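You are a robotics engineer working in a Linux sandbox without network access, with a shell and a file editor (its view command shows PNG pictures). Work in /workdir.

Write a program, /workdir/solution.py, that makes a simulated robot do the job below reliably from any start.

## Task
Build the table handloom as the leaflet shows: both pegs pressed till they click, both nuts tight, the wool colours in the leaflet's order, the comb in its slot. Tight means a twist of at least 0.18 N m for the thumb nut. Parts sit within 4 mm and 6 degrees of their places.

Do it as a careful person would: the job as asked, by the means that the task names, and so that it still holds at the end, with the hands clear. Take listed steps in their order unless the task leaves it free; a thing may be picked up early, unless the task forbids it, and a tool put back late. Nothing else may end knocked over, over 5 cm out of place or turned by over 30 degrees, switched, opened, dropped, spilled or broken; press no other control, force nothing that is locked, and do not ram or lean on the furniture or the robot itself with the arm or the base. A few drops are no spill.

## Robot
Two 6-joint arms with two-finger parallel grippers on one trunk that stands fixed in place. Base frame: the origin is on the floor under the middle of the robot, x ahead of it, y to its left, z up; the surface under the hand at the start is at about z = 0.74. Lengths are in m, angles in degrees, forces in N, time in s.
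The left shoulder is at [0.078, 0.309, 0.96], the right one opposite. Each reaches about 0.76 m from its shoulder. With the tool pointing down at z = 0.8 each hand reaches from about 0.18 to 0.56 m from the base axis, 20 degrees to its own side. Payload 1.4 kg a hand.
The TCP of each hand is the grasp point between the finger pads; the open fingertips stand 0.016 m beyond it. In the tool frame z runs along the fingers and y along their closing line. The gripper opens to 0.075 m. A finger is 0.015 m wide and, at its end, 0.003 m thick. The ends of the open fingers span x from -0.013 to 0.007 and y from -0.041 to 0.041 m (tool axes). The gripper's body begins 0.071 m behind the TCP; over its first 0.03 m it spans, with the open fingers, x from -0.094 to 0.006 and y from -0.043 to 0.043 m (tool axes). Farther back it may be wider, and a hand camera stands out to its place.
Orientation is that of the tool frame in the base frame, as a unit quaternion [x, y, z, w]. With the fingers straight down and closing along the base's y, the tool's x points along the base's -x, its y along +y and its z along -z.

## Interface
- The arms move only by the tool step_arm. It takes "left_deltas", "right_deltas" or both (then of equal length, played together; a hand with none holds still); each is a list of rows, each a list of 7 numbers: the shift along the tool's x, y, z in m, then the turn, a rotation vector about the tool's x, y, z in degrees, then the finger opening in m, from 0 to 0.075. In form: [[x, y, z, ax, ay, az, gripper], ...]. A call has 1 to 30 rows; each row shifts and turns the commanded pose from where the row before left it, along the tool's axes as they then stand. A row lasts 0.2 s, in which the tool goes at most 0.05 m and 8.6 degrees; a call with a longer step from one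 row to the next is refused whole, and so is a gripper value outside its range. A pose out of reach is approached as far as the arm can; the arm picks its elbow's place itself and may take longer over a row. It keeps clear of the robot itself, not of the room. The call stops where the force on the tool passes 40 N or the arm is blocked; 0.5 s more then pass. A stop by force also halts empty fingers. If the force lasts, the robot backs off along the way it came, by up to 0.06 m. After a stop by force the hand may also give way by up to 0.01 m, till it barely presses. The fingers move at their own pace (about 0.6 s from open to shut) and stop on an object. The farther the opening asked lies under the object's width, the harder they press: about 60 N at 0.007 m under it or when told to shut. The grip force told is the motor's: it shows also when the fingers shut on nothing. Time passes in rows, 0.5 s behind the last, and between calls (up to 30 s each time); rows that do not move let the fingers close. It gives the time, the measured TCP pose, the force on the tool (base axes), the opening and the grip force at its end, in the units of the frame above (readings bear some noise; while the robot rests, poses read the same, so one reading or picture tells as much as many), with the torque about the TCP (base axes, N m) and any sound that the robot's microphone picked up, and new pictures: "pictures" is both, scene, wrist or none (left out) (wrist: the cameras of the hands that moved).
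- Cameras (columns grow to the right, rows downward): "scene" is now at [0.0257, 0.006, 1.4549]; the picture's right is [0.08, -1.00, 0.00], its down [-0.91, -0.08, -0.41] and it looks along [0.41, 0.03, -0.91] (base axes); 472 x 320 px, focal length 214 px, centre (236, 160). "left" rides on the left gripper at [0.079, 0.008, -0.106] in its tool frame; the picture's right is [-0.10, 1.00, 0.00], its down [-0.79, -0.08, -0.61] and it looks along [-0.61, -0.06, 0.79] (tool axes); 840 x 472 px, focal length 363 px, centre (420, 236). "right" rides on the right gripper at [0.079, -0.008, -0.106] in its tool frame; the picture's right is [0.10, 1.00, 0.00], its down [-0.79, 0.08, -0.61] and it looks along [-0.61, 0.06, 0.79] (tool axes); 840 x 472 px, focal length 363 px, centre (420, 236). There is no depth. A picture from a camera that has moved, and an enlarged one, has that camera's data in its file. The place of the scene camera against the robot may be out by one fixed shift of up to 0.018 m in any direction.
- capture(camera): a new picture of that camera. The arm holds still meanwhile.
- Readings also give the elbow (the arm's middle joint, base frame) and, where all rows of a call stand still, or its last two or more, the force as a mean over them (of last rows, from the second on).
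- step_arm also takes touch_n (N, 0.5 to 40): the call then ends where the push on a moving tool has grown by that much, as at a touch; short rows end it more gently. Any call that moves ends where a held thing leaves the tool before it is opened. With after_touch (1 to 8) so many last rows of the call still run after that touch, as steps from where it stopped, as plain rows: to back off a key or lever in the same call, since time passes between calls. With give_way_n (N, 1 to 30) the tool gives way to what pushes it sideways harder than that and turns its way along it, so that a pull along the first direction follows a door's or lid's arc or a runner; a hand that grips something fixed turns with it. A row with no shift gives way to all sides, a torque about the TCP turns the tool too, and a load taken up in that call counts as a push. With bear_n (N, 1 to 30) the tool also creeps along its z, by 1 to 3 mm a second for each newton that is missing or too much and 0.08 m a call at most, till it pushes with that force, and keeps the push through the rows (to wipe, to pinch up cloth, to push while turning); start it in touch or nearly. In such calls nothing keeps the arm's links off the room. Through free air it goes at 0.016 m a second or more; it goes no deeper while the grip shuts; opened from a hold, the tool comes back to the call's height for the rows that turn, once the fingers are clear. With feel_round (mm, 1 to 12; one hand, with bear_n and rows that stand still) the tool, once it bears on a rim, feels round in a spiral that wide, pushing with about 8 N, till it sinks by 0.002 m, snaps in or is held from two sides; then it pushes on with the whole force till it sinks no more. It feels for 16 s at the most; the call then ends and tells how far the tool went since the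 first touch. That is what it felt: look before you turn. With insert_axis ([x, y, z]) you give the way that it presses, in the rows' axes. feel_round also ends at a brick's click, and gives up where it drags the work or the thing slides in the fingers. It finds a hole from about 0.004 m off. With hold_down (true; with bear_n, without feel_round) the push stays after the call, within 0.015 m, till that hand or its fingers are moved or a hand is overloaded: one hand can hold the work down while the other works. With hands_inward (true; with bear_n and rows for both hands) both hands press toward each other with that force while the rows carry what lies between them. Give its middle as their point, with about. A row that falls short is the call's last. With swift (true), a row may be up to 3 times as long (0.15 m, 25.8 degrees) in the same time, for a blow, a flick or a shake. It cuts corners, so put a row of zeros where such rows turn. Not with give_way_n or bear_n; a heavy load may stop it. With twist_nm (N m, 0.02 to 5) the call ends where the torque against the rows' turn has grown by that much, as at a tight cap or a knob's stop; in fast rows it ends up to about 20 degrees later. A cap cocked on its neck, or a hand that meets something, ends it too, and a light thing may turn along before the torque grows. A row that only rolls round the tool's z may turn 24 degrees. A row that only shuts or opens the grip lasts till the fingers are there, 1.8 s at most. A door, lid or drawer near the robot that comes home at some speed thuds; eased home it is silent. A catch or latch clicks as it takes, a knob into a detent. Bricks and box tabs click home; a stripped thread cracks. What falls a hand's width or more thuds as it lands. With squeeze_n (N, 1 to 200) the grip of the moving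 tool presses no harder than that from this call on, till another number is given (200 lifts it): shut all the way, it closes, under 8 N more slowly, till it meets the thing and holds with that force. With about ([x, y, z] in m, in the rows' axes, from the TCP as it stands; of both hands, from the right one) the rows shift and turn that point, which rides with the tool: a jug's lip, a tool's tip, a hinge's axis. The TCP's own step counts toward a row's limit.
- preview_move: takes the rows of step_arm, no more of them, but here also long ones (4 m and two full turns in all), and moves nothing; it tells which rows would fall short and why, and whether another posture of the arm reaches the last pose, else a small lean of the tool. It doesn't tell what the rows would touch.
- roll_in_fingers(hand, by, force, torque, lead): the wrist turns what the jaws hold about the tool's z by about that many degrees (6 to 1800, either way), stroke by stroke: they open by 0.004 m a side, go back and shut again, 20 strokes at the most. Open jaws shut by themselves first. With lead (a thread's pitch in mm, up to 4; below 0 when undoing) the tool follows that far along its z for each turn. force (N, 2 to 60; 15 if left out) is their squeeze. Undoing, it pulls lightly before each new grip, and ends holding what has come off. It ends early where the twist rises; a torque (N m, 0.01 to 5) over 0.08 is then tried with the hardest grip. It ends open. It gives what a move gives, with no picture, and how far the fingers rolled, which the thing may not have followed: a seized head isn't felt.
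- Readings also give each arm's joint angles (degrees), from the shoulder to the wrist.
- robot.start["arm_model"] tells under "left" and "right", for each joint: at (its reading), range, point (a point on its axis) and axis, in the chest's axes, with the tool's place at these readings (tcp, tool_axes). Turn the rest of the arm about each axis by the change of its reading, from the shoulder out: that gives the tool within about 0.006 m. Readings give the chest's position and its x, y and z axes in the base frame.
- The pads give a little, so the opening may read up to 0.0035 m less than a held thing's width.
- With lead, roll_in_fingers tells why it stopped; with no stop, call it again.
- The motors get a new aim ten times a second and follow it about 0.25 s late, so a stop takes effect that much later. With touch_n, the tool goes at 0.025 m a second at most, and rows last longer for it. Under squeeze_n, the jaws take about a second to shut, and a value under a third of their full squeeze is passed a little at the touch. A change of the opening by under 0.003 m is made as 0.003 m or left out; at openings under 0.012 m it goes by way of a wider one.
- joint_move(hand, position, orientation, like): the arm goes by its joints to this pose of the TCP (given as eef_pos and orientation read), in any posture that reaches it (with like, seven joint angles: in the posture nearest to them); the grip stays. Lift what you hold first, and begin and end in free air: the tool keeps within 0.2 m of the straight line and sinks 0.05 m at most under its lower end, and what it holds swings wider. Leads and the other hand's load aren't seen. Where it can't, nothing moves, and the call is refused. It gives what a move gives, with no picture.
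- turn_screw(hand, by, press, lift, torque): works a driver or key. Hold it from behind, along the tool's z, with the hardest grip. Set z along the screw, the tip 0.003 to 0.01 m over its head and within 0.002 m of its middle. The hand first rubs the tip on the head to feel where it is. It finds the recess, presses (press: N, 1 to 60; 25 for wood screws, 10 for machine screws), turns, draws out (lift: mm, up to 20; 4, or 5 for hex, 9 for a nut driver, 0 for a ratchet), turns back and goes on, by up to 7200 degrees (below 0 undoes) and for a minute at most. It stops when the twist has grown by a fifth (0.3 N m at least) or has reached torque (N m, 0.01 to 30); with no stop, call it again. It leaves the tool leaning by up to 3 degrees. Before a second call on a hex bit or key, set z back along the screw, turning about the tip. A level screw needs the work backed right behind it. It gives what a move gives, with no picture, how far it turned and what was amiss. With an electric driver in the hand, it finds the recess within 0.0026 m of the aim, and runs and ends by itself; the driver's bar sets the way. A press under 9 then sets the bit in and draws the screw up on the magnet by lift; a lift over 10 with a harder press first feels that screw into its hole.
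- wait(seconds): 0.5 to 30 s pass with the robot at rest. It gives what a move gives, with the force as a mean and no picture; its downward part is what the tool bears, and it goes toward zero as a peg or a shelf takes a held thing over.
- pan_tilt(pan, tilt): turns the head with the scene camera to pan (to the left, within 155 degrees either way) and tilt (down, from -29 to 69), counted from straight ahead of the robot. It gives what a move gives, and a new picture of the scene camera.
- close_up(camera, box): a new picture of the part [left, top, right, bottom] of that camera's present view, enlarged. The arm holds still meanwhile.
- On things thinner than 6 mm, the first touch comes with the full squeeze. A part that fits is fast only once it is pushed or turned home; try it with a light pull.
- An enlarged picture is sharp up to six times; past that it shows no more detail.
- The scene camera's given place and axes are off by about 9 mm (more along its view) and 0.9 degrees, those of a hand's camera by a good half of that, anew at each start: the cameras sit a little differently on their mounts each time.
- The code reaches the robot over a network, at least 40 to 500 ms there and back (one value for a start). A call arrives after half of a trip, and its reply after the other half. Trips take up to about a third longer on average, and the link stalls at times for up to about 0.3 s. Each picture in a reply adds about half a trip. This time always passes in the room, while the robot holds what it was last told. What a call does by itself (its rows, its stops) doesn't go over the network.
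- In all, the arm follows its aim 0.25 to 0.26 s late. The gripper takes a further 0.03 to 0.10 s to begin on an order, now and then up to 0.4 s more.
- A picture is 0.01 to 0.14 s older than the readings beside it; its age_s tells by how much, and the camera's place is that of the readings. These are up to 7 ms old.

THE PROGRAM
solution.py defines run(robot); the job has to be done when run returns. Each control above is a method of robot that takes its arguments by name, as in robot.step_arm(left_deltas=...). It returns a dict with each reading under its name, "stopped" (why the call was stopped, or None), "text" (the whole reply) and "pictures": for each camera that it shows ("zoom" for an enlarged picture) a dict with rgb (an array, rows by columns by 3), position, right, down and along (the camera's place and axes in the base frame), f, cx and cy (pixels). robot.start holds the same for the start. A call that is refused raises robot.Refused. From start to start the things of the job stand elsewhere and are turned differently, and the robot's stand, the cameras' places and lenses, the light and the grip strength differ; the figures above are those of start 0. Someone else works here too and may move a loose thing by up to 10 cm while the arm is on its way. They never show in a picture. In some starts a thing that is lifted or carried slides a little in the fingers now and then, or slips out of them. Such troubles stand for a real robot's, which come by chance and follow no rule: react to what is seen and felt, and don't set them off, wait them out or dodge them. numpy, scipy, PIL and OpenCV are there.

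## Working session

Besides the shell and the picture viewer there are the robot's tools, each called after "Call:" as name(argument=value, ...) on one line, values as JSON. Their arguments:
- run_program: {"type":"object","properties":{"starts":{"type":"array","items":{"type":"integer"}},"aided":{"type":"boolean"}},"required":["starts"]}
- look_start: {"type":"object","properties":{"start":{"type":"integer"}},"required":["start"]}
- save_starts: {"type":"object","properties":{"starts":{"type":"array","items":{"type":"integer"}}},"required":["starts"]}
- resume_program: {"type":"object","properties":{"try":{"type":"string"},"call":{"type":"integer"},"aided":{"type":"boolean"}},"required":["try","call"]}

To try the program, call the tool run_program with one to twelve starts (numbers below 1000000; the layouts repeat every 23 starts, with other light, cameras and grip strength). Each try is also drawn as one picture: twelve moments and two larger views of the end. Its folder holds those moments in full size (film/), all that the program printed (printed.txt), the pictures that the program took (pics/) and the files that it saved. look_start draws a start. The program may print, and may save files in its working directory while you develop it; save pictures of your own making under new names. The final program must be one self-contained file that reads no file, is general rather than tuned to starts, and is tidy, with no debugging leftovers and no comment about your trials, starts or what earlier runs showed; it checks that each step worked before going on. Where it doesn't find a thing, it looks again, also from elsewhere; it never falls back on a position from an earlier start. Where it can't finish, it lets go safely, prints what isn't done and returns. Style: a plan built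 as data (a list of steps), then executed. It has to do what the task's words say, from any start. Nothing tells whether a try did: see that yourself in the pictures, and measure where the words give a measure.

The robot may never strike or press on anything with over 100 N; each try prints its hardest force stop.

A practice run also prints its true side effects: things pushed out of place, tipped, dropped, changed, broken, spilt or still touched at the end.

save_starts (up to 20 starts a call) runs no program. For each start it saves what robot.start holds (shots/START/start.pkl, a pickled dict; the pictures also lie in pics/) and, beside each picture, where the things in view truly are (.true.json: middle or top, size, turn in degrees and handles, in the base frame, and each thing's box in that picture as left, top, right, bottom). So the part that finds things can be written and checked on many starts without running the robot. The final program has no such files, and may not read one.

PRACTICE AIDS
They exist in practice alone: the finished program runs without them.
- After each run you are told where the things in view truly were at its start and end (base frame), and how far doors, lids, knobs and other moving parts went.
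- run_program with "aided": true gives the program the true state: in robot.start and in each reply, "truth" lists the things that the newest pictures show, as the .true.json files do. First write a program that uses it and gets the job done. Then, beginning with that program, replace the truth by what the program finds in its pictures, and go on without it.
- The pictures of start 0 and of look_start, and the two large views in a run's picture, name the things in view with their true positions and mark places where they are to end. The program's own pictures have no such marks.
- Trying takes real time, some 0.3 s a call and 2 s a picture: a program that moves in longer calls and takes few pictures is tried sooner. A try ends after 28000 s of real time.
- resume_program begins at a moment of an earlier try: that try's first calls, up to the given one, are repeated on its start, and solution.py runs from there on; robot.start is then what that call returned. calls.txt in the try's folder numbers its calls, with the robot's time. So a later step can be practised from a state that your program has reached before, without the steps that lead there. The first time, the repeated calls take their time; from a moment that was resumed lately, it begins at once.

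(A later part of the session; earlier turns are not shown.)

```bash
cd /workdir && ls && wc -l src/*.py && cat src/40_arm.py
```

```text
dev
lg
log.txt
mont.py
pics
runs
shots
solution.py
src
start0
v
   104 src/10_math.py
   241 src/20_shapes.py
   206 src/30_vision.py
    29 src/35_node.py
   226 src/40_arm.py
   158 src/50_world.py
   140 src/55_survey.py
   259 src/60_bench.py
   123 src/65_grips.py
   213 src/70_hands.py
   156 src/75_fitter.py
   297 src/80_builder.py
    33 src/90_plan.py
  2185 total
# ---------------------------------------------------------------- arms

def spin(axis, a):
    """Rotation matrices about one axis for an array of angles."""
    K, a = skew(np.eye(3)[axis]), np.asarray(a)[..., None, None]
    return np.eye(3) + np.sin(a) * K + (1 - np.cos(a)) * (K @ K)


class Kinematics:
    """An arm's angles: swing, shoulder, elbow, wrist pitch, wrist yaw and roll."""

    AHEAD = np.array([[0, 0, 1], [0, 1, 0], [-1, 0, 0.]])   # the tool's axes with the hand level and pointing ahead

    def __init__(self, model, chest):
        point, axis = np.array(model['point']) + chest, np.array(model['axis'])
        tcp, tool = np.array(model['tcp']) + chest, np.array(model['tool_axes'])
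        self.root = np.r_[point[0, :2], point[1, 2]]
        self.lead = norm(point[1] - self.root)
        self.upper, self.fore = norm(point[3] - point[1]), norm(point[4] - point[3])
        self.crook = np.radians(model['at'][3] - angle(point[3] - point[1], point[4] - point[3]))
        self.neck = norm(np.cross(point[5] - point[4], axis[5]))
        self.wrist = np.array([(point[6] - tcp) @ tool[0], 0, (point[5] - tcp) @ tool[2]])
        self.limits = np.radians(np.array(model['range'])[[0, 1, 3, 4, 5, 6]])
        self.limits[0] = np.sort(self.limits[0] * axis[0, 2])
        self.limits[4] -= np.pi / 2

    def angles(self, T):
        """The angles for a stack of poses; not a number where a pose is out of reach."""
        T = np.asarray(T)
        W = T[..., :3, :3] @ self.wrist + T[..., :3, 3] - self.root
        swing = np.arctan2(W[..., 1], W[..., 0])
        R = spin(2, -swing) @ T[..., :3, :3] @ self.AHEAD.T
        dip, yaw = np.arctan2(-R[..., 2, 0], R[..., 0, 0]), np.arcsin(np.clip(R[..., 1, 0], -1, 1))
        roll = np.arctan2(-R[..., 1, 2], R[..., 1, 1])
        out = np.hypot(W[..., 0], W[..., 1]) - self.lead - self.neck * np.cos(dip)
        high = W[..., 2] + self.neck * np.sin(dip)
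        c = (out ** 2 + high ** 2 - self.upper ** 2 - self.fore ** 2) / (2 * self.upper * self.fore)
        bend = np.arccos(np.where(np.abs(c) < 1, c, np.nan))
        shoulder = np.arctan2(out, high) - np.arctan2(self.fore * np.sin(bend), self.upper + self.fore * c)
        elbow = bend + self.crook
        return np.stack([swing, shoulder, elbow, dip + np.pi / 2 - shoulder - elbow, yaw, roll], -1)

    def chain(self, q):
        """The tool's pose, and a point on and the direction of each joint's axis."""
        S = rot(UP * q[0])
        ahead, side = S[:, 0], S[:, 1]
        lean = lambda a: ahead * np.sin(a) + UP * np.cos(a)
        dip = q[1] + q[2] + q[3] - np.pi / 2
        shoulder = self.root + self.lead * ahead
        elbow = shoulder + self.upper * lean(q[1])
        neck = elbow + self.fore * lean(q[1] + q[2] - self.crook)
        wrist = neck + self.neck * lean(dip + np.pi / 2)
        R = S @ rot((0, dip, 0)) @ rot((0, 0, q[4])) @ rot((q[5], 0, 0)) @ self.AHEAD
        points = np.array([self.root, shoulder, elbow, neck, wrist, wrist])
        return pose(R, wrist - R @ self.wrist), points, np.array([UP, side, side, side, lean(dip), R[:, 2]])

    def strain(self, T):
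        """How awkward poses are: nought well inside the joints' ranges, endless outside them."""
        q = self.angles(T)
        room = np.degrees(np.minimum(q - self.limits[:, 0], self.limits[:, 1] - q))
        room[..., 2] = np.minimum(room[..., 2], np.degrees(q[..., 2] - self.crook) - 20)
        cost = (np.clip(1 - room / (30, 25, 35, 16, 35, 25), 0, None) ** 2).sum(-1)
        return np.where((room > 4).all(-1), cost, np.inf)


class Arm(Node):
    """One arm: its moves, and a running estimate of how far its hand truly is from its readings."""

    # spreads of the joints' offsets, of a shift and turn of the whole arm, and of the part that changes as it moves
    SPREAD = np.r_[np.radians([1, 1.2, 1.5, 2.5, 2.5, 2.5]), [.016] * 3, np.radians([1] * 3), [.0035] * 3, np.radians([.7] * 3)]
    STIFFNESS = np.array([70, 60, 60, 10, 10, 10])   # of the joints, in N m for each radian
    LIMB = Shape().box((-.04, .04), (-.04, .04), (-.13, .13), False)
    JOINT = Shape().box((-.04, .04), (-.04, .04), (-.04, .04), False)

    def __init__(self, robot, side):
        self.robot, self.side, self.sign = robot, side, 1 if side == 'left' else -1
        self.kin = Kinematics(robot.start['arm_model'][side], np.array(robot.start['chest position']))
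        self.bias, self.cov = np.zeros(18), np.diag(self.SPREAD ** 2)
        self.read, self.shapes = None, {}
        self.held, self.grasped = None, 0.   # the part in the fingers, and their opening when they had shut on it
        self.exit = []                       # the poses to back out through, should the work in hand fail
        self.note(robot.start)
        self.opening, self.aim = min(self.width, .075), self.read
        self.lens = Lens(robot, side, robot.start['pictures'][side], self)
        self.home = hand_pose(0, 0, (.19, self.sign * .53, .97))

    # What the arm knows of itself

    def note(self, reply):
        if self.side + '_eef_pos' not in reply:
            return
        read = pose(Rotation.from_quat(reply[self.side + '_orientation']).as_matrix(), reply[self.side + '_eef_pos'])
        if self.read is not None:
            keep = self.kept(read)
            fade = np.r_[np.ones(12), np.full(6, keep)]
            self.bias = self.bias * fade
            self.cov = self.cov * np.outer(fade, fade) + np.diag((1 - fade ** 2) * self.SPREAD ** 2)
        self.read, self.width = read, reply[self.side + '_gripper_width']
        self.force, self.torque = (np.array(reply[self.side + key]) for key in ('_ft_force', '_torque'))

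    def kept(self, read):
        e = gap(self.read, read)
        return np.exp(-norm(e[:3]) / .15 - norm(e[3:]) / 1.)

    def basis(self, read):
        """How the hand's error at these readings follows from the bias."""
        q = self.kin.angles(read)
        _, points, axes = self.kin.chain(np.nan_to_num(q, nan=.5))
        joints = np.vstack([np.cross(axes, read[:3, 3] - points).T, axes.T])
        whole = np.eye(6)
        whole[:3, 3:] = -skew(read[:3, 3] - (.45, 0, .85))
        return np.hstack([joints, whole, np.eye(6)])

    @property
    def rel(self):
        """Where the hand is believed to be."""
        return nudge(self.read, self.basis(self.read) @ self.bias)

    @property
    def holding(self):
        return self.width > min(self.grasped - .004, .012)

    def reading_for(self, T):
        read = T
        for _ in range(2):
            read = nudge(T, -self.basis(read) @ (self.bias * np.r_[np.ones(12), np.full(6, self.kept(read))]))
        return read

    def doubt(self):
        """A square root of the covariance of the hand's pose."""
        B = self.basis(self.read)
        return np.linalg.cholesky(B @ self.cov @ B.T + np.diag([.0012 ** 2] * 3 + [.003 ** 2] * 3))

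    def learn(self, root, x, cov):
        """Takes in that the hand was seen off by root @ x, with that covariance of x."""
        B = self.basis(self.read)
        self.cov[12:, 12:] += np.diag([.0012 ** 2] * 3 + [.003 ** 2] * 3)
        prior = root @ root.T
        gain = self.cov @ B.T @ np.linalg.inv(prior)
        self.bias = self.bias + gain @ root @ x
        self.cov = self.cov - gain @ (prior - root @ cov @ root.T) @ gain.T

    def strain(self, T):
        """How awkward true poses of the hand are."""
        error = self.basis(self.read) @ (self.bias * np.r_[np.ones(12), np.zeros(6)])
        read = np.array(T)
        read[..., :3, :3] = rot(-error[3:]) @ read[..., :3, :3]
        read[..., :3, 3] -= error[:3]
        return self.kin.strain(read)

    def gripper(self, width=None, camera=True):
        key = round(self.width if width is None else width, 3), camera
        if key not in self.shapes:
            self.shapes[key] = gripper_shape(*key)
        return self.shapes[key]

    def limbs(self, T):
        """Boxes round the upper arm, the forearm and the wrist."""
        q = self.kin.angles(T)
        if np.isnan(q).any():
            return []
        _, p, axes = self.kin.chain(q)
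        out = []
        for a, b in ((p[1], p[2]), (p[2], p[3])):
            z = unit(b - a)
            out.append((self.LIMB, pose(np.c_[np.cross(axes[1], z), axes[1], z], (a + b) / 2)))
        return out + [(self.JOINT, pose(p=p[3])), (self.JOINT, pose(p=p[4]))]

    # Moves

    def rows(self, reads, step=.035, degrees=7.):
        """The rows that take the command through these readings."""
        out = []
        for target in reads:
            for T in between(self.aim, target, step, degrees):
                D = inv(self.aim) @ T
                out.append([float(v) for v in (*D[:3, 3], *np.degrees(rotvec(D[:3, :3])), self.opening)])
                self.aim = T
        return out

    def still(self, count=1):
        return [[0.] * 6 + [float(self.opening)]] * count

    def send(self, rows, free=False, **options):
        for i in range(0, len(rows), 30):
            reply = self.robot.step_arm(**{self.side + '_deltas': rows[i:i + 30]}, **options)
            if reply['stopped']:
                break
        self.after(reply, free, reply['stopped'] or 'bear_n' in options)
        return reply

    def after(self, reply, free=False, lost=False):
        """Takes in a reply. The aim is where the hand would rest if nothing touched it."""
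        self.note(reply)
        e = gap(self.aim, self.read)
        self.aim = self.read if lost else nudge(self.aim, e * (.6 if norm(e[:3]) < .004 else .9) * free)

    def follow(self, poses, step=.035, degrees=7., free=True, **options):
        """Moves the hand through these true poses."""
        return self.send(self.rows([self.reading_for(T) for T in poses], step, degrees), free, **options)

    def settle(self, T, within=.001, tries=4, point=SAME):
        """Brings the hand to T, making up for what it trails behind its command. What counts is a point that it carries."""
        for _ in range(tries):
            reply = self.follow([T], .012, 3.)
            e = gap(self.T @ point, T @ point)
            if reply['stopped'] or norm(e[:2]) < within and abs(e[2]) < 2.5 * within:
                break
        return reply

    def pressing(self, T, point, force):
        """The command with which the hand, held at T by what it touches, presses at that point with that force and no twist."""
        read = self.reading_for(T)
        q = self.kin.angles(read)
        rest, points, axes = self.kin.chain(q)
        pushed = self.kin.chain(q + np.cross(axes, point - T[:3, 3] + read[:3, 3] - points) @ force / self.STIFFNESS)[0]
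        return read if np.isnan(q).any() else nudge(read, gap(rest, pushed))

    def press(self, T, point, force, step=.008):
        return self.send(self.rows([self.pressing(T, point, force)], step, 2.) + self.still(2))

    def grip(self, opening, **options):
        self.opening = opening
        return self.send(self.still(3), **options)
```

```bash
cd /workdir && cat src/60_bench.py
```

```text
# ---------------------------------------------------------------- the bench

class Obstacles:
    """What an arm has to keep clear of."""

    def __init__(self, entries):
        self.entries = entries
        self.middles = np.array([apply(T, shape.middle) for shape, T in entries])
        self.radii = np.array([shape.radius for shape, _ in entries])

    def clearance(self, bodies, enough=.03, least=-1.):
        """How far the bodies are from all of them, told only between the least and what is enough."""
        room = enough
        for shape, T in bodies:
            apart = np.linalg.norm(self.middles - apply(T, shape.middle), axis=1) - self.radii - shape.radius
            for i in np.flatnonzero(apart < room):
                room = min(room, clearance(shape, T, *self.entries[i]))
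                if room < least:
                    return room
        return room


class Route:
    """A search for a way by the joints: trees of free moves grow from both of its ends till they meet."""

    WEIGHTS = np.array([3, 3, 2.5, 1.3, 1.3, .8])

    def __init__(self, arm, goal, room, rng):
        self.kin, self.room, self.rng = arm.kin, room, rng
        self.margin = self.grace = 0.
        self.poses = np.array([arm.T, goal])
        self.ends = self.kin.angles(np.array([arm.read, arm.reading_for(goal)]))
        self.rooms = np.array([room(T) for T in self.poses])
        self.offsets = [gap(self.kin.chain(q)[0], T) for q, T in zip(np.nan_to_num(self.ends), self.poses)]

    def apart(self, a, b):
        return np.linalg.norm((np.asarray(a) - b) * self.WEIGHTS, axis=-1)

    def hand(self, q):
        shares = self.apart(self.ends[::-1], q) + 1e-9
        return nudge(self.kin.chain(q)[0], shares @ self.offsets / shares.sum())

    def steps(self, a, b):
        return np.linspace(a, b, int(self.apart(a, b) / .12) + 2)[1:]

    def clear(self, q):
        """Whether the arm has the margin of room at these angles. Near a tight end less will do, for the length of the grace."""
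        T = self.hand(q)
        away = np.maximum(np.linalg.norm(self.poses[:, :3, 3] - T[:3, 3], axis=1) - self.grace, 0)
        needed = min(self.margin, *(self.rooms - .002 + .12 * away))
        return self.room(T, needed) >= needed

    def free(self, a, b):
        return all(self.clear(q) for q in self.rng.permutation(self.steps(a, b)))

    def grow(self, tree, target, most):
        """Extends the nearest branch toward the target by that many steps at most, and returns it."""
        branch = tree[np.argmin(self.apart([branch[-1] for branch in tree], target))]
        for q in itertools.takewhile(self.clear, self.steps(branch[-1], target)[:most]):
            branch = branch + [q]
            tree.append(branch)
        return branch

    def target(self):
        """Angles somewhere beside the straight way, rather above it."""
        share, scatter = np.clip(self.rng.uniform(-.3, 1.3), 0, 1), self.rng.uniform(.02, .16)
        while True:
            T = self.kin.chain(self.ends[0] + share * (self.ends[1] - self.ends[0]))[0]
            T = nudge(T, scatter * self.rng.normal((-.3, 0, .6, 0, 0, 0), (1, 1, 1, 3, 3, 3)))
            if np.isfinite(self.kin.strain(T)):
                return self.kin.angles(T)
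            share, scatter = self.rng.uniform(), self.rng.uniform(.02, .3)

    def shorten(self, way):
        for _ in range(40):
            i, j = np.sort(self.rng.integers(len(way), size=2))
            if self.apart(way[i:j], way[i + 1:j + 1]).sum() > self.apart(way[i], way[j]) + .05 and self.free(way[i], way[j]):
                way = np.vstack([way[:i + 1], self.steps(way[i], way[j]), way[j + 1:]])
        return way

    def find(self, margin, grace):
        self.margin, self.grace, trees = margin, grace, [[[q]] for q in self.ends]
        if np.isnan(self.ends).any():
            return [self.poses[1]]
        if self.free(*self.ends):
            return [self.hand(q) for q in self.steps(*self.ends)]
        for nth in range(500):
            one = self.grow(trees[nth % 2], self.target(), 5)
            two = self.grow(trees[1 - nth % 2], one[-1], None)
            if self.apart(one[-1], two[-1]) < 1e-6:
                way = np.array(one[:-1] + two[::-1])[::-1 if nth % 2 else 1]
                return [self.hand(q) for q in self.shorten(way)[1:]]
        return None


class Bench:
    """The robot with its picture of the work: it looks, and it moves the hands clear of things."""

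    TRUNK = Shape().box((-.2, .08), (-.07, .07), (.5, 1.6), False).box((-.2, .14), (-.45, .45), (.5, .9), False)
    LEAFLET = Shape().solid(corners((.70, .9), (-.36, .2), (TABLE,)) + corners((.76, .9), (-.36, .2), (1.1,)), False)

    def __init__(self, robot, kit):
        self.robot, self.rng = robot, np.random.default_rng(0)
        self.arms = [Arm(robot, side) for side in ('left', 'right')]
        self.parts = [Part(*entry) for entry in kit]
        self.base = self.parts[0]
        self.head = self.survey = None
        self.furniture = [(self.TRUNK, SAME), (self.LEAFLET, SAME)]

    def other(self, arm):
        return self.arms[arm is self.arms[0]]

    @property
    def known(self):
        return [part for part in self.parts if all(node.rel is not None for node in part.line())]

    # Looking

    def screens(self, lens):
        """What may stand between a camera and a part."""
        out = [(part, part.shape, SAME, .0005 if part.fitted else .001) for part in self.known]
        for arm in self.arms:
            own = lens.parent is arm
            out.append((arm, arm.gripper(camera=not own), SAME, .0008 if own else .003))
            out += [(arm, shape, inv(arm.T) @ T, 0) for shape, T in arm.limbs(arm.T)[:2 if own else 4]]
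        return out

    def match(self, views, wanted=()):
        """Fits all known parts to the views; wanted ones that fit poorly are sought a little farther off."""
        pairs = [(view, part) for view in views for part in self.known if view.lens.shows(view, part)]
        match = Match(pairs, self.screens)
        for part in wanted:
            (count, share), rel = match.share(part), part.rel
            if match.doubts(part) and match.seek(part):
                second = Match(pairs, self.screens)
                if second.share(part)[1] > share + .05 and np.prod(second.share(part)) > .9 * count * share:
                    match = second
                else:
                    part.rel = rel
        return match

    def look(self, views, *wanted):
        """Fits what the views show. If the wanted parts are among it, the fit is taken over and returned."""
        match = self.match(views, wanted)
        if all(match.sees(part) for part in wanted):
            return match.accept()
        return None

    def take_stock(self):
        """Finds the parts on the table. They set the head's camera right, as they all lie level."""
        for arm in self.arms:
            self.travel(arm, arm.home)
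        self.head = Lens(self.robot, 'scene', self.robot.pan_tilt(pan=0, tilt=58)['pictures']['scene'])
        self.survey = Survey(self.head)
        for part in self.parts:
            part.lose()
        for part in self.parts:
            self.survey.find(part, self.known, self.screens)
        if self.base not in self.known:
            raise Trouble('the base is not to be seen')
        self.head.root = spread(5, .4)
        for part in self.known:
            part.put(None, part.T, (20, 20, .5), (.3, .3, 2), part.middle)
        Match([(self.survey.view, part) for part in self.known], None, (6, 4, 3, 2, 2, 2)).accept()
        for part in self.known:
            part.lay(part.T)
        self.head.root = Node.root
        beside = min(part.middle[1] for part in self.known) - .09
        self.furniture[2:] = [(Shape().box((.3, .75), (beside - .3, beside), (TABLE, TABLE + .06), False), SAME)]

    def search(self, wanted):
        """With the hands out of the way, looks which loose parts have moved and where to; for the wanted one, from all sides."""
        for arm in self.arms:
            self.travel(arm, arm.home)
        self.survey = Survey(self.head)
        match = self.match([self.survey.view])
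        for part in self.known:
            count, share = match.share(part)
            if not part.fitted and count >= 40 and share < .55 and part is not self.base:
                part.lose()
        for part in self.parts:
            if part.rel is None:
                self.survey.find(part, self.known, self.screens)
        lookouts = [(arm, hand_pose(yaw * arm.sign, pitch, (x, y * arm.sign, .93))) for arm in self.arms
                    for yaw, pitch, x, y in ((0, 0, .3, .4), (-70, 15, .47, .32))]
        for arm, T in lookouts:
            if wanted is None or wanted.rel is not None:
                break
            self.travel(arm, T)
            self.look([arm.lens.view()])
            Survey(arm.lens, arm.lens.picture()).find(wanted, self.known, self.screens)
            self.travel(arm, arm.home)
        if wanted and wanted.rel is None:
            self.survey.find(wanted, self.known, self.screens, .45)

    def know_hand(self, arm):
        """Finds where the hand's camera sits from how it sees the fingers, then how far the hand is off its readings."""
        own = [part.middle for part in self.known if part.middle[1] * arm.sign > self.base.middle[1] * arm.sign + .15]
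        y = np.mean(own, 0)[1] if own else .3 * arm.sign
        self.travel(arm, hand_pose(0, 10, (.4, y, .88)))
        view, fingers = arm.lens.view(), Part('fingers', shape=finger_outline(arm.width))
        fingers.put(arm, arm.T, 0, 0)
        Match([(view, fingers)]).accept()
        arm.lens.root = Node.root
        self.look([view])
        x, y, _ = self.base.middle
        self.travel(arm, hand_pose(-25 * arm.sign, 25, (min(x - .1, .46), y + .07 * arm.sign, .87)))
        self.look([arm.lens.view()], self.base)

    # Moving about

    def fixtures(self, *spared):
        """Shapes and poses of all that stands still."""
        return [(part.shape, part.T) for part in self.known if part not in spared and not part.carrier] + self.furniture

    @staticmethod
    def bodies(arm, T, width=None):
        """Shapes and poses of the hand at T, what it holds and its arm."""
        return [(arm.gripper(width), T)] + ([(arm.held.shape, T @ arm.held.rel)] if arm.held else []) + arm.limbs(T)[1:]

    def obstacles(self, arm):
        other = self.other(arm)
        return Obstacles(self.fixtures() + self.bodies(other, other.T) + other.limbs(other.T)[:1])

    def room(self, arm, T, obstacles, least=-1.):
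        """How much room the arm, with what it holds, has at T on its way."""
        bodies = self.bodies(arm, T)
        height = min(apply(U, shape.skin)[:, 2].min() for shape, U in bodies) - TABLE - .02
        return min(height, obstacles.clearance(bodies, least=least))

    def route(self, arm, goal):
        """Poses on a free way to the goal, or None if there is none."""
        obstacles = self.obstacles(arm)
        route = Route(arm, goal, lambda T, least=-1.: self.room(arm, T, obstacles, least), self.rng)
        return route.find(.022, 0) or route.find(.02, .05) or route.find(.012, .1)

    def travel(self, arm, goal):
        if norm(gap(arm.T, goal) * (1, 1, 1, .2, .2, .2)) < .01:
            return
        other = self.other(arm)
        idle = not (other.held or other.grasped) and norm(gap(other.T, other.home)[:3]) > .05
        crowded = idle and Obstacles(self.bodies(other, other.T)).clearance(self.bodies(arm, goal)) < .03
        path = None if crowded else self.route(arm, goal)
        if path is None and idle:
            other.follow(self.route(other, other.home) or [other.T])
            path = self.route(arm, goal)
        if path is None:
            raise Trouble(f'the {arm.side} hand has no free way')
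        self.check(arm, arm.follow(path))

    @staticmethod
    def check(arm, reply):
        """Makes sure that a move ran to its end and that the hand still holds what it held."""
        if arm.held and not arm.holding:
            raise Missing(arm.held)
        if reply['stopped']:
            raise Trouble(f'the {arm.side} arm was stopped: {reply["stopped"]}')
```

```bash
cd /workdir && cat src/65_grips.py src/70_hands.py
```

```text
# ---------------------------------------------------------------- grips

ROUND = [rot(UP * a) @ X for a in np.radians(np.arange(0, 180, 15))]
FLATS = [rot(Y * a) @ X for a in np.radians(np.arange(0, 180, 45))]
BACK = .045   # how far a hand stands back from a grip before it goes in and after it lets go

# Where a part may be pinched: the point, the closing lines, the width there, and how much that grip is disliked.
PINCHES = {
    'upright': [((-.0135, 0, z + .003), [X], .057, .1 * abs(k - 1)) for k, z in enumerate(SEATS)] + [((0, 0, .018), [X], .03, .3)]
               + [((0, 0, z), [Y], .016, abs(z - .11) * 3) for z in (.07, .11, .13, .15)],
    'rail': [((0, y, .007), [X], .0234, abs(y) * 6) for y in (-.054, -.027, 0, .027, .054)]
            + [((0, y, .007), [UP], RAIL, .8) for y in (-.085, .085)],
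    'beam': [((0, y, 0), FLATS, .023, abs(y) * 10) for y in (-.045, 0, .045)],
    'heddle': [((0, y, 0), FLATS, .016, abs(y) * 10) for y in (-.045, 0, .045)],
    'comb': [((0, 0, z), [X, Y], .018, abs(z - .06) * 10) for z in (.046, .06, .074)] + [((0, 0, .03), [Y], .0435, 0)],
    'nut': [((0, 0, .014), ROUND, .0292, 0)],
    'peg': [((0, 0, .016), ROUND, .022, 0), ((0, 0, .042), ROUND, .022, .6)],
    'bobbin': [((0, 0, z), ROUND, .022, 0) for z in (.004, .032)],
}
# The turns that leave a part as it is.
HALF = [SAME, turn('z', 180)]
SPUN = [turn('z', a) for a in range(0, 360, 15)]
ROLLED = [T @ turn('y', a) for T in HALF for a in range(0, 360, 45)]
ALIKE = {'upright': [SAME], 'rail': HALF, 'comb': HALF, 'beam': ROLLED, 'heddle': ROLLED, 'nut': SPUN, 'peg': SPUN,
         'bobbin': SPUN + [shift(z=.036) @ turn('x', 180) @ T for T in SPUN]}


class Grips:
    """Ways to hold a part: the tool's poses in its frame, each with the pinched point, the width and a cost."""

    def __init__(self, G, points, widths, costs):
        self.G, self.points, self.widths, self.costs = (np.array(a, float) for a in (G, points, widths, costs))

    @classmethod
    def at(cls, pinches, depths=((.002, 0), (.008, .15))):
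        rows = []
        for point, axes, width, cost in pinches:
            for y in [*axes, *-np.array(axes)]:
                for a in np.radians(np.arange(0, 360, 10)):
                    z = rot(y * a) @ unit(np.cross(y, UP if abs(y[2]) < .9 else X))
                    rows += [(pose(np.c_[np.cross(y, z), y, z], point - z * depth), point, width, cost + extra)
                             for depth, extra in depths]
        return cls(*zip(*rows))

    def __getitem__(self, chosen):
        return Grips(*(a[np.atleast_1d(chosen)] for a in (self.G, self.points, self.widths, self.costs)))

    def __len__(self):
        return len(self.G)

    def off_floor(self, part, floor):
        """Those that suit the part as it lies, raised so that the fingertips clear the floor."""
        T = part.T @ self.G
        tips = T[:, 2, 3] + T[:, 2, 2] * .0155 - np.abs(T[:, 2, 0]) * .008 - np.abs(T[:, 2, 1]) * (self.widths / 2 + .012)
        rise = np.maximum(floor + .0025 - tips, 0)
        T[:, 2, 3] += rise
        return Grips(inv(part.T) @ T, self.points, self.widths, self.costs + 40 * rise)[np.flatnonzero(rise < .0065)]


class Station:
    """Where a hand takes or leaves a part: the poses the part may have there, and the moves it makes from there.

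    The fingers need that much play round the part, and 'upright' is the cost of a level hand.
    """

    def __init__(self, bench, part, poses, way, play, upright=0.):
        self.part, self.poses, self.way, self.play, self.upright = part, np.array(poses), way, play, upright
        self.rooms = {}
        self.obstacles = Obstacles(bench.fixtures(part))

    def costs(self, arm, grips):
        """How awkward each grip is for the arm, at each pose."""
        T = self.poses @ grips.G[:, None]
        cost = np.where(T[..., 2, 2] < .3, self.upright * (1 + T[..., 2, 2]), np.inf)
        for W, M in [(SAME, SAME), (SAME, shift(z=-BACK))] + [(W, SAME) for W in self.way]:
            good = np.isfinite(cost)
            cost[good] += arm.strain(W @ T[good] @ M) / 2
        good, skin = np.isfinite(cost), arm.gripper(.075).skin
        skin = skin[skin[:, 2] < -.05]
        skin = np.c_[skin, np.ones(len(skin))][ConvexHull(skin).vertices]
        cost[good] += np.where((T[good][:, 2] @ skin.T).min(1) < TABLE + .022, np.inf, 0)
        return cost

    def crowding(self, arm, grip, k):
        """How hemmed in the hand is with that grip, at the k-th pose: endless if it would touch something."""
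        G, width = grip.G[0], grip.widths[0]
        T = self.poses[k] @ G
        key = arm, (T.round(4) + 0).tobytes(), width
        if key not in self.rooms:
            hand = arm.gripper(min(width + self.play, .075))
            room = .012 if clearance(arm.gripper(width + .006), G, self.part.shape, SAME) > 0 else 0
            for U in [T, T @ shift(z=-BACK / 2), T @ shift(z=-BACK)] + [W @ T for W in self.way]:
                if room > .001:
                    room = self.obstacles.clearance([(hand, U)] + arm.limbs(U)[1:], room, .001)
            self.rooms[key] = (1 - room / .012) ** 2 if room > .001 else np.inf
        return self.rooms[key]

    def ranked(self, arm, grips, costs=None, limit=np.inf):
        """The grips that work here, about the best first: cost, grip and the number of the pose."""
        costs = self.costs(arm, grips) + grips.costs[:, None] if costs is None else costs
        for flat in np.argsort(costs, None)[:min((costs < limit).sum(), 1500)]:
            i, k = np.unravel_index(flat, costs.shape)
            crowding = self.crowding(arm, grips[i], k)
            if crowding < np.inf:
                yield costs[i, k], crowding, grips[i], k

    def best(self, arm, grips, before=None, limit=np.inf):
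        """The best of the grips here, and at the station before if there is one: cost, grip and the number of the pose."""
        costs, best = None, (limit, None, None)
        if before:
            first = before.costs(arm, grips)[:, 0] + grips.costs
            good = np.flatnonzero(np.isfinite(first))
            grips = grips[good]
            costs = self.costs(arm, grips) + first[good, None]
        for cost, crowding, grip, k in self.ranked(arm, grips, costs, limit):
            if cost >= best[0]:
                break
            cost += crowding + (before.crowding(arm, grip, 0) if before else 0)
            if cost < best[0]:
                best = cost, grip, k
        return best


# ---------------------------------------------------------------- handling

class Hands(Bench):
    """Takes parts up, passes them from hand to hand and lets them go."""

    PLAY = .02   # how much wider than a part the fingers open to go round it

    def __init__(self, robot, kit):
        super().__init__(robot, kit)
        self.grips = {kind: Grips.at(pinches) for kind, pinches in PINCHES.items()}
        self.doubted = set()

    def reach(self, arm, part, grip):
        """Brings the open fingers round the part, looking on the way whether it and its neighbours are still there."""
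        G, other = grip.G[0], self.other(arm)
        arm.opening = min(grip.widths[0] + self.PLAY, .075)
        self.travel(arm, part.T @ G @ shift(z=-BACK))
        planned = part.T
        for back in (BACK, BACK / 2):
            arm.settle(part.T @ G @ shift(z=-back), .002, 2)
            views = [a.lens.view() for a in ([arm, other] if part.carrier else [arm])]
            match = self.look(views + ([self.head.view(part.points, .05)] if back == BACK else []), part)
            if not match:
                raise Missing(part)
            if norm(gap(planned, part.T)[:3]) > .015:
                raise Trouble(f'the {part.name} has been moved')
            for near in set(self.known) - self.doubted - {part}:
                count, share = match.share(near, arm.lens)
                if not near.fitted and count >= 40 and share < .35:
                    self.doubted.add(near)
                    raise Missing(near)
        arm.settle(part.T @ G @ shift(z=-BACK / 2), .0015, 2)
        goal = part.T @ G
        arm.exit = [goal @ shift(z=-BACK)]
        self.check(arm, arm.follow([goal], .008, 3., free=False))
        if norm(gap(arm.T, goal)[:3]) > .006:
            raise Trouble(f'the fingers do not go round the {part.name}')
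        arm.settle(goal, .0015, 2)

    def pinch(self, arm, part, grip, force=60):
        """Shuts the fingers, and makes sure that they have met the part."""
        opening = arm.opening
        arm.grip(0., squeeze_n=force)
        if abs(arm.width - grip.widths[0] + .001) > .004:
            arm.grip(opening)
            raise Trouble(f'the fingers have not got the {part.name}')
        arm.grasped, arm.exit = arm.width, []

    def take(self, arm, part, grip):
        """Grips the part, which then rides with the hand, centred and squared by the fingers."""
        self.reach(arm, part, grip)
        self.pinch(arm, part, grip)
        rel = inv(arm.T) @ part.T
        point, across = apply(rel, grip.points[0]), rel[:3, :3] @ grip.G[0, :3, 1]
        rel = nudge(rel, np.r_[-point * Y, np.cross(across, Y)], point)
        part.put(arm, arm.T @ rel, (1.5, .4, 1.5), (.8, 2, .8), point * (1, 0, 1))
        part.leeway = np.c_[spread((5, 0, 5), (0, 10, 0), rel[:3, 3] - point * (1, 0, 1)), part.lengthwise(.012)]
        arm.held, part.grip = part, grip

    def pick(self, arm, part, grip):
        part.source = np.r_[part.middle[:2], part.points[:, 2].min()]
        self.take(arm, part, grip)
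        self.check(arm, arm.follow([shift(z=BACK) @ arm.T], .012))
        if not self.look([arm.lens.view()], part):
            raise Missing(part)

    def let_go(self, arm, part):
        """Opens the fingers as far as there is room, and draws the hand back along them."""
        width, arm.held, arm.grasped, arm.exit = arm.width + .001, None, 0., []
        other = self.other(arm)
        obstacles, away = Obstacles(self.fixtures(part) + [(other.gripper(), other.T)]), arm.T @ shift(z=-BACK)
        openings = np.minimum(width + np.array([.028, .02, .014, .01, .007]), .075)
        arm.grip(max(openings, key=lambda w: min((w - width) / 2, obstacles.clearance([(arm.gripper(w), T) for T in (arm.T, away)]))))
        self.check(arm, arm.follow([away], .012))

    @staticmethod
    def present_grip(part):
        return Grips([inv(part.rel)], part.grip.points, part.grip.widths, [0])

    def meeting(self, giver, grip, part, offers, space):
        """The best of the offered grips for the other hand to take the part over by: cost, grip and the part's pose.

        The two hands' fingers stay that much space apart.
        """
        taker, rng, best = self.other(giver), np.random.default_rng(0), (np.inf, None, None)
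        first = Obstacles([(giver.gripper(min(grip.widths[0] + play, .075)), grip.G[0] @ shift(z=-back))
                           for play, back in ((0, 0), (self.PLAY, 0), (self.PLAY, BACK))])
        hands = np.tile(SAME, (5000, 1, 1))
        hands[:, :3, :3] = Rotation.random(len(hands), rng).as_matrix()
        hands[:, :3, 3] = rng.uniform((.28, -.16, .88), (.5, .16, 1.12), (len(hands), 3))
        strain = giver.strain(hands) + giver.strain(hands @ shift(z=-BACK))
        poses, strain = hands[strain < 1] @ inv(grip.G[0]), strain[strain < 1]
        fixtures = Obstacles(self.fixtures(part))
        for cost, offer in offers:
            G, width = offer.G[0], min(offer.widths[0] + self.PLAY, .075)
            if cost >= best[0]:
                break
            if first.clearance([(taker.gripper(width), G @ shift(z=-back)) for back in (0, BACK)], .01, space) < space:
                continue
            total = cost + (strain + taker.strain(poses @ G) + taker.strain(poses @ G @ shift(z=-BACK))) / 2
            for i in np.argsort(total)[:25]:
                if total[i] >= best[0]:
                    break
                a, b = poses[i] @ grip.G[0], poses[i] @ G
                one, two = [(giver.gripper(.075), a)] + giver.limbs(a)[1:], [(taker.gripper(width), b)] + taker.limbs(b)[1:]
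                low = min(apply(T, shape.skin)[:, 2].min() for shape, T in one + two)
                if low > TABLE + .06 and min(fixtures.clearance(one + two + [(part.shape, poses[i])], least=.025),
                                             Obstacles(one[1:]).clearance(two), Obstacles(two[1:]).clearance(one)) > .025:
                    best = total[i], offer, poses[i]
        return best

    def offers(self, arm, part, station):
        """Grips with which this arm could bring the part to the station, the best first."""
        found = itertools.islice(station.ranked(arm, self.grips[part.kind]), 150)
        return sorted(((cost + crowding, grip) for cost, crowding, grip, _ in found), key=lambda f: f[0])

    def hand_over(self, part, station):
        """Passes the part to the other hand, and tells whether there was a way to."""
        giver = part.carrier
        taker = self.other(giver)
        offers = self.offers(taker, part, station)
        _, grip, T = min((self.meeting(giver, self.present_grip(part), part, [(cost + extra, grip) for cost, grip in offers], space)
                          for space, extra in ((.007, 0), (.004, 1))), key=lambda found: found[0])
        if grip:
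            self.travel(giver, T @ inv(part.rel))
            self.take(taker, part, grip)
            self.let_go(giver, part)
            if not self.look([arm.lens.view() for arm in self.arms], part):
                raise Missing(part)
        return bool(grip)

    def first_grip(self, part, station, passing):
        """Cost, arm and grip for picking the part up, so that it gets to the station in that hand or by passing it on."""
        source = Station(self, part, [part.T], [shift(z=BACK)], self.PLAY)
        grips, best = self.grips[part.kind].off_floor(part, part.points[:, 2].min()), (np.inf, None, None)
        for arm in self.arms:
            cost, grip, _ = station.best(arm, grips, source, best[0])
            if grip:
                best = cost, arm, grip
        for arm in self.arms if passing and best[0] > 2.5 else []:
            offers = self.offers(self.other(arm), part, station)
            for cost, crowding, grip, _ in itertools.islice(source.ranked(arm, grips), 25):
                if offers and 1.5 + cost + crowding + offers[0][0] < best[0]:
                    cost += 1.5 + crowding + self.meeting(arm, grip, part, offers, .008)[0]
                    if cost < best[0]:
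                        best = cost, arm, grip
        return best

    def rest_station(self, part, spots):
        """A station for setting the part down on one of the spots, in one of the ways it may lie."""
        poses = []
        for R, _ in RESTS[part.kind][1][:1 if part.kind in SMALL else None]:
            x, y, _ = apply(R, part.shape.middle)
            lying = shift(-x, -y, -apply(R, part.shape.skin)[:, 2].min()) @ R
            poses += [shift(*spot) @ T @ lying @ U for spot in spots for T in SPUN[::2] for U in ALIKE[part.kind][::24]]
        others = Obstacles(self.fixtures(part, self.base))
        poses = [T for T in poses if others.clearance([(part.shape, T)], .01, .008) > .008]
        return Station(self, part, np.reshape(poses, (-1, 4, 4)), [shift(z=.03)], .012)

    def deck_station(self, part):
        return self.rest_station(part, apply(self.base.T, [(-.056, y, DECK) for y in (-.046, .046)]))

    def table_station(self, part):
        grid, size = self.survey.grid(.01, TABLE), int(200 * part.shape.radius) + 3
        bare = cv2.erode(self.survey.cloth(grid).astype(np.uint8), np.ones((size, size), np.uint8), borderValue=0) > 0
        spots = grid[::3, ::3][bare[::3, ::3]]
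        near = spots[np.argsort(np.linalg.norm(spots - part.carrier.kin.root, axis=1))[:12]]
        return self.rest_station(part, [*near, part.source])

    def set_down(self, part, station):
        """Puts the held part down at the station, and tells whether the hand could reach there."""
        arm = part.carrier
        _, grip, k = station.best(arm, self.present_grip(part))
        if grip:
            T = station.poses[k]
            self.travel(arm, shift(z=.03) @ T @ inv(part.rel))
            self.look([arm.lens.view()])
            arm.settle(shift(z=.01) @ T @ inv(part.rel), .0015, 3)
            self.check(arm, arm.follow([shift(z=-.002) @ T @ inv(part.rel)], .004, 2., free=False))
            part.lay(shift(z=T[2, 3] - part.T[2, 3]) @ part.T, 3, 3)
            self.let_go(arm, part)
        return bool(grip)

    def fetch(self, part, station):
        """Gets the part into a hand that can bring it to the station, and tells in which of the poses there.

        Large parts are passed from hand to hand on the way if need be; small ones are stood on the base and taken anew.
        """
        small = part.kind in SMALL
        for moves_left in range(3, -1, -1):
            if not part.carrier:
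                cost, arm, grip = self.first_grip(part, station, not small)
                if small and cost > 3.5 and part not in self.on_deck():
                    cost, arm, grip = min((cost, arm, grip), self.first_grip(part, self.deck_station(part), False), key=lambda f: f[0])
                if not grip:
                    break
                self.pick(arm, part, grip)
            cost, _, k = station.best(part.carrier, self.present_grip(part))
            if cost < 4:
                return k
            if not moves_left:
                break
            if not (self.set_down(part, self.deck_station(part)) if small else self.hand_over(part, station)):
                if cost < np.inf:
                    return k
                if not self.set_down(part, self.table_station(part)):
                    break
        raise Trouble(f'no hand can bring the {part.name} to its place')

    def on_deck(self):
        return [part for part in self.known if (np.abs(apply(inv(self.base.T), part.middle)[:2]) < (.08, .135)).all()]
```

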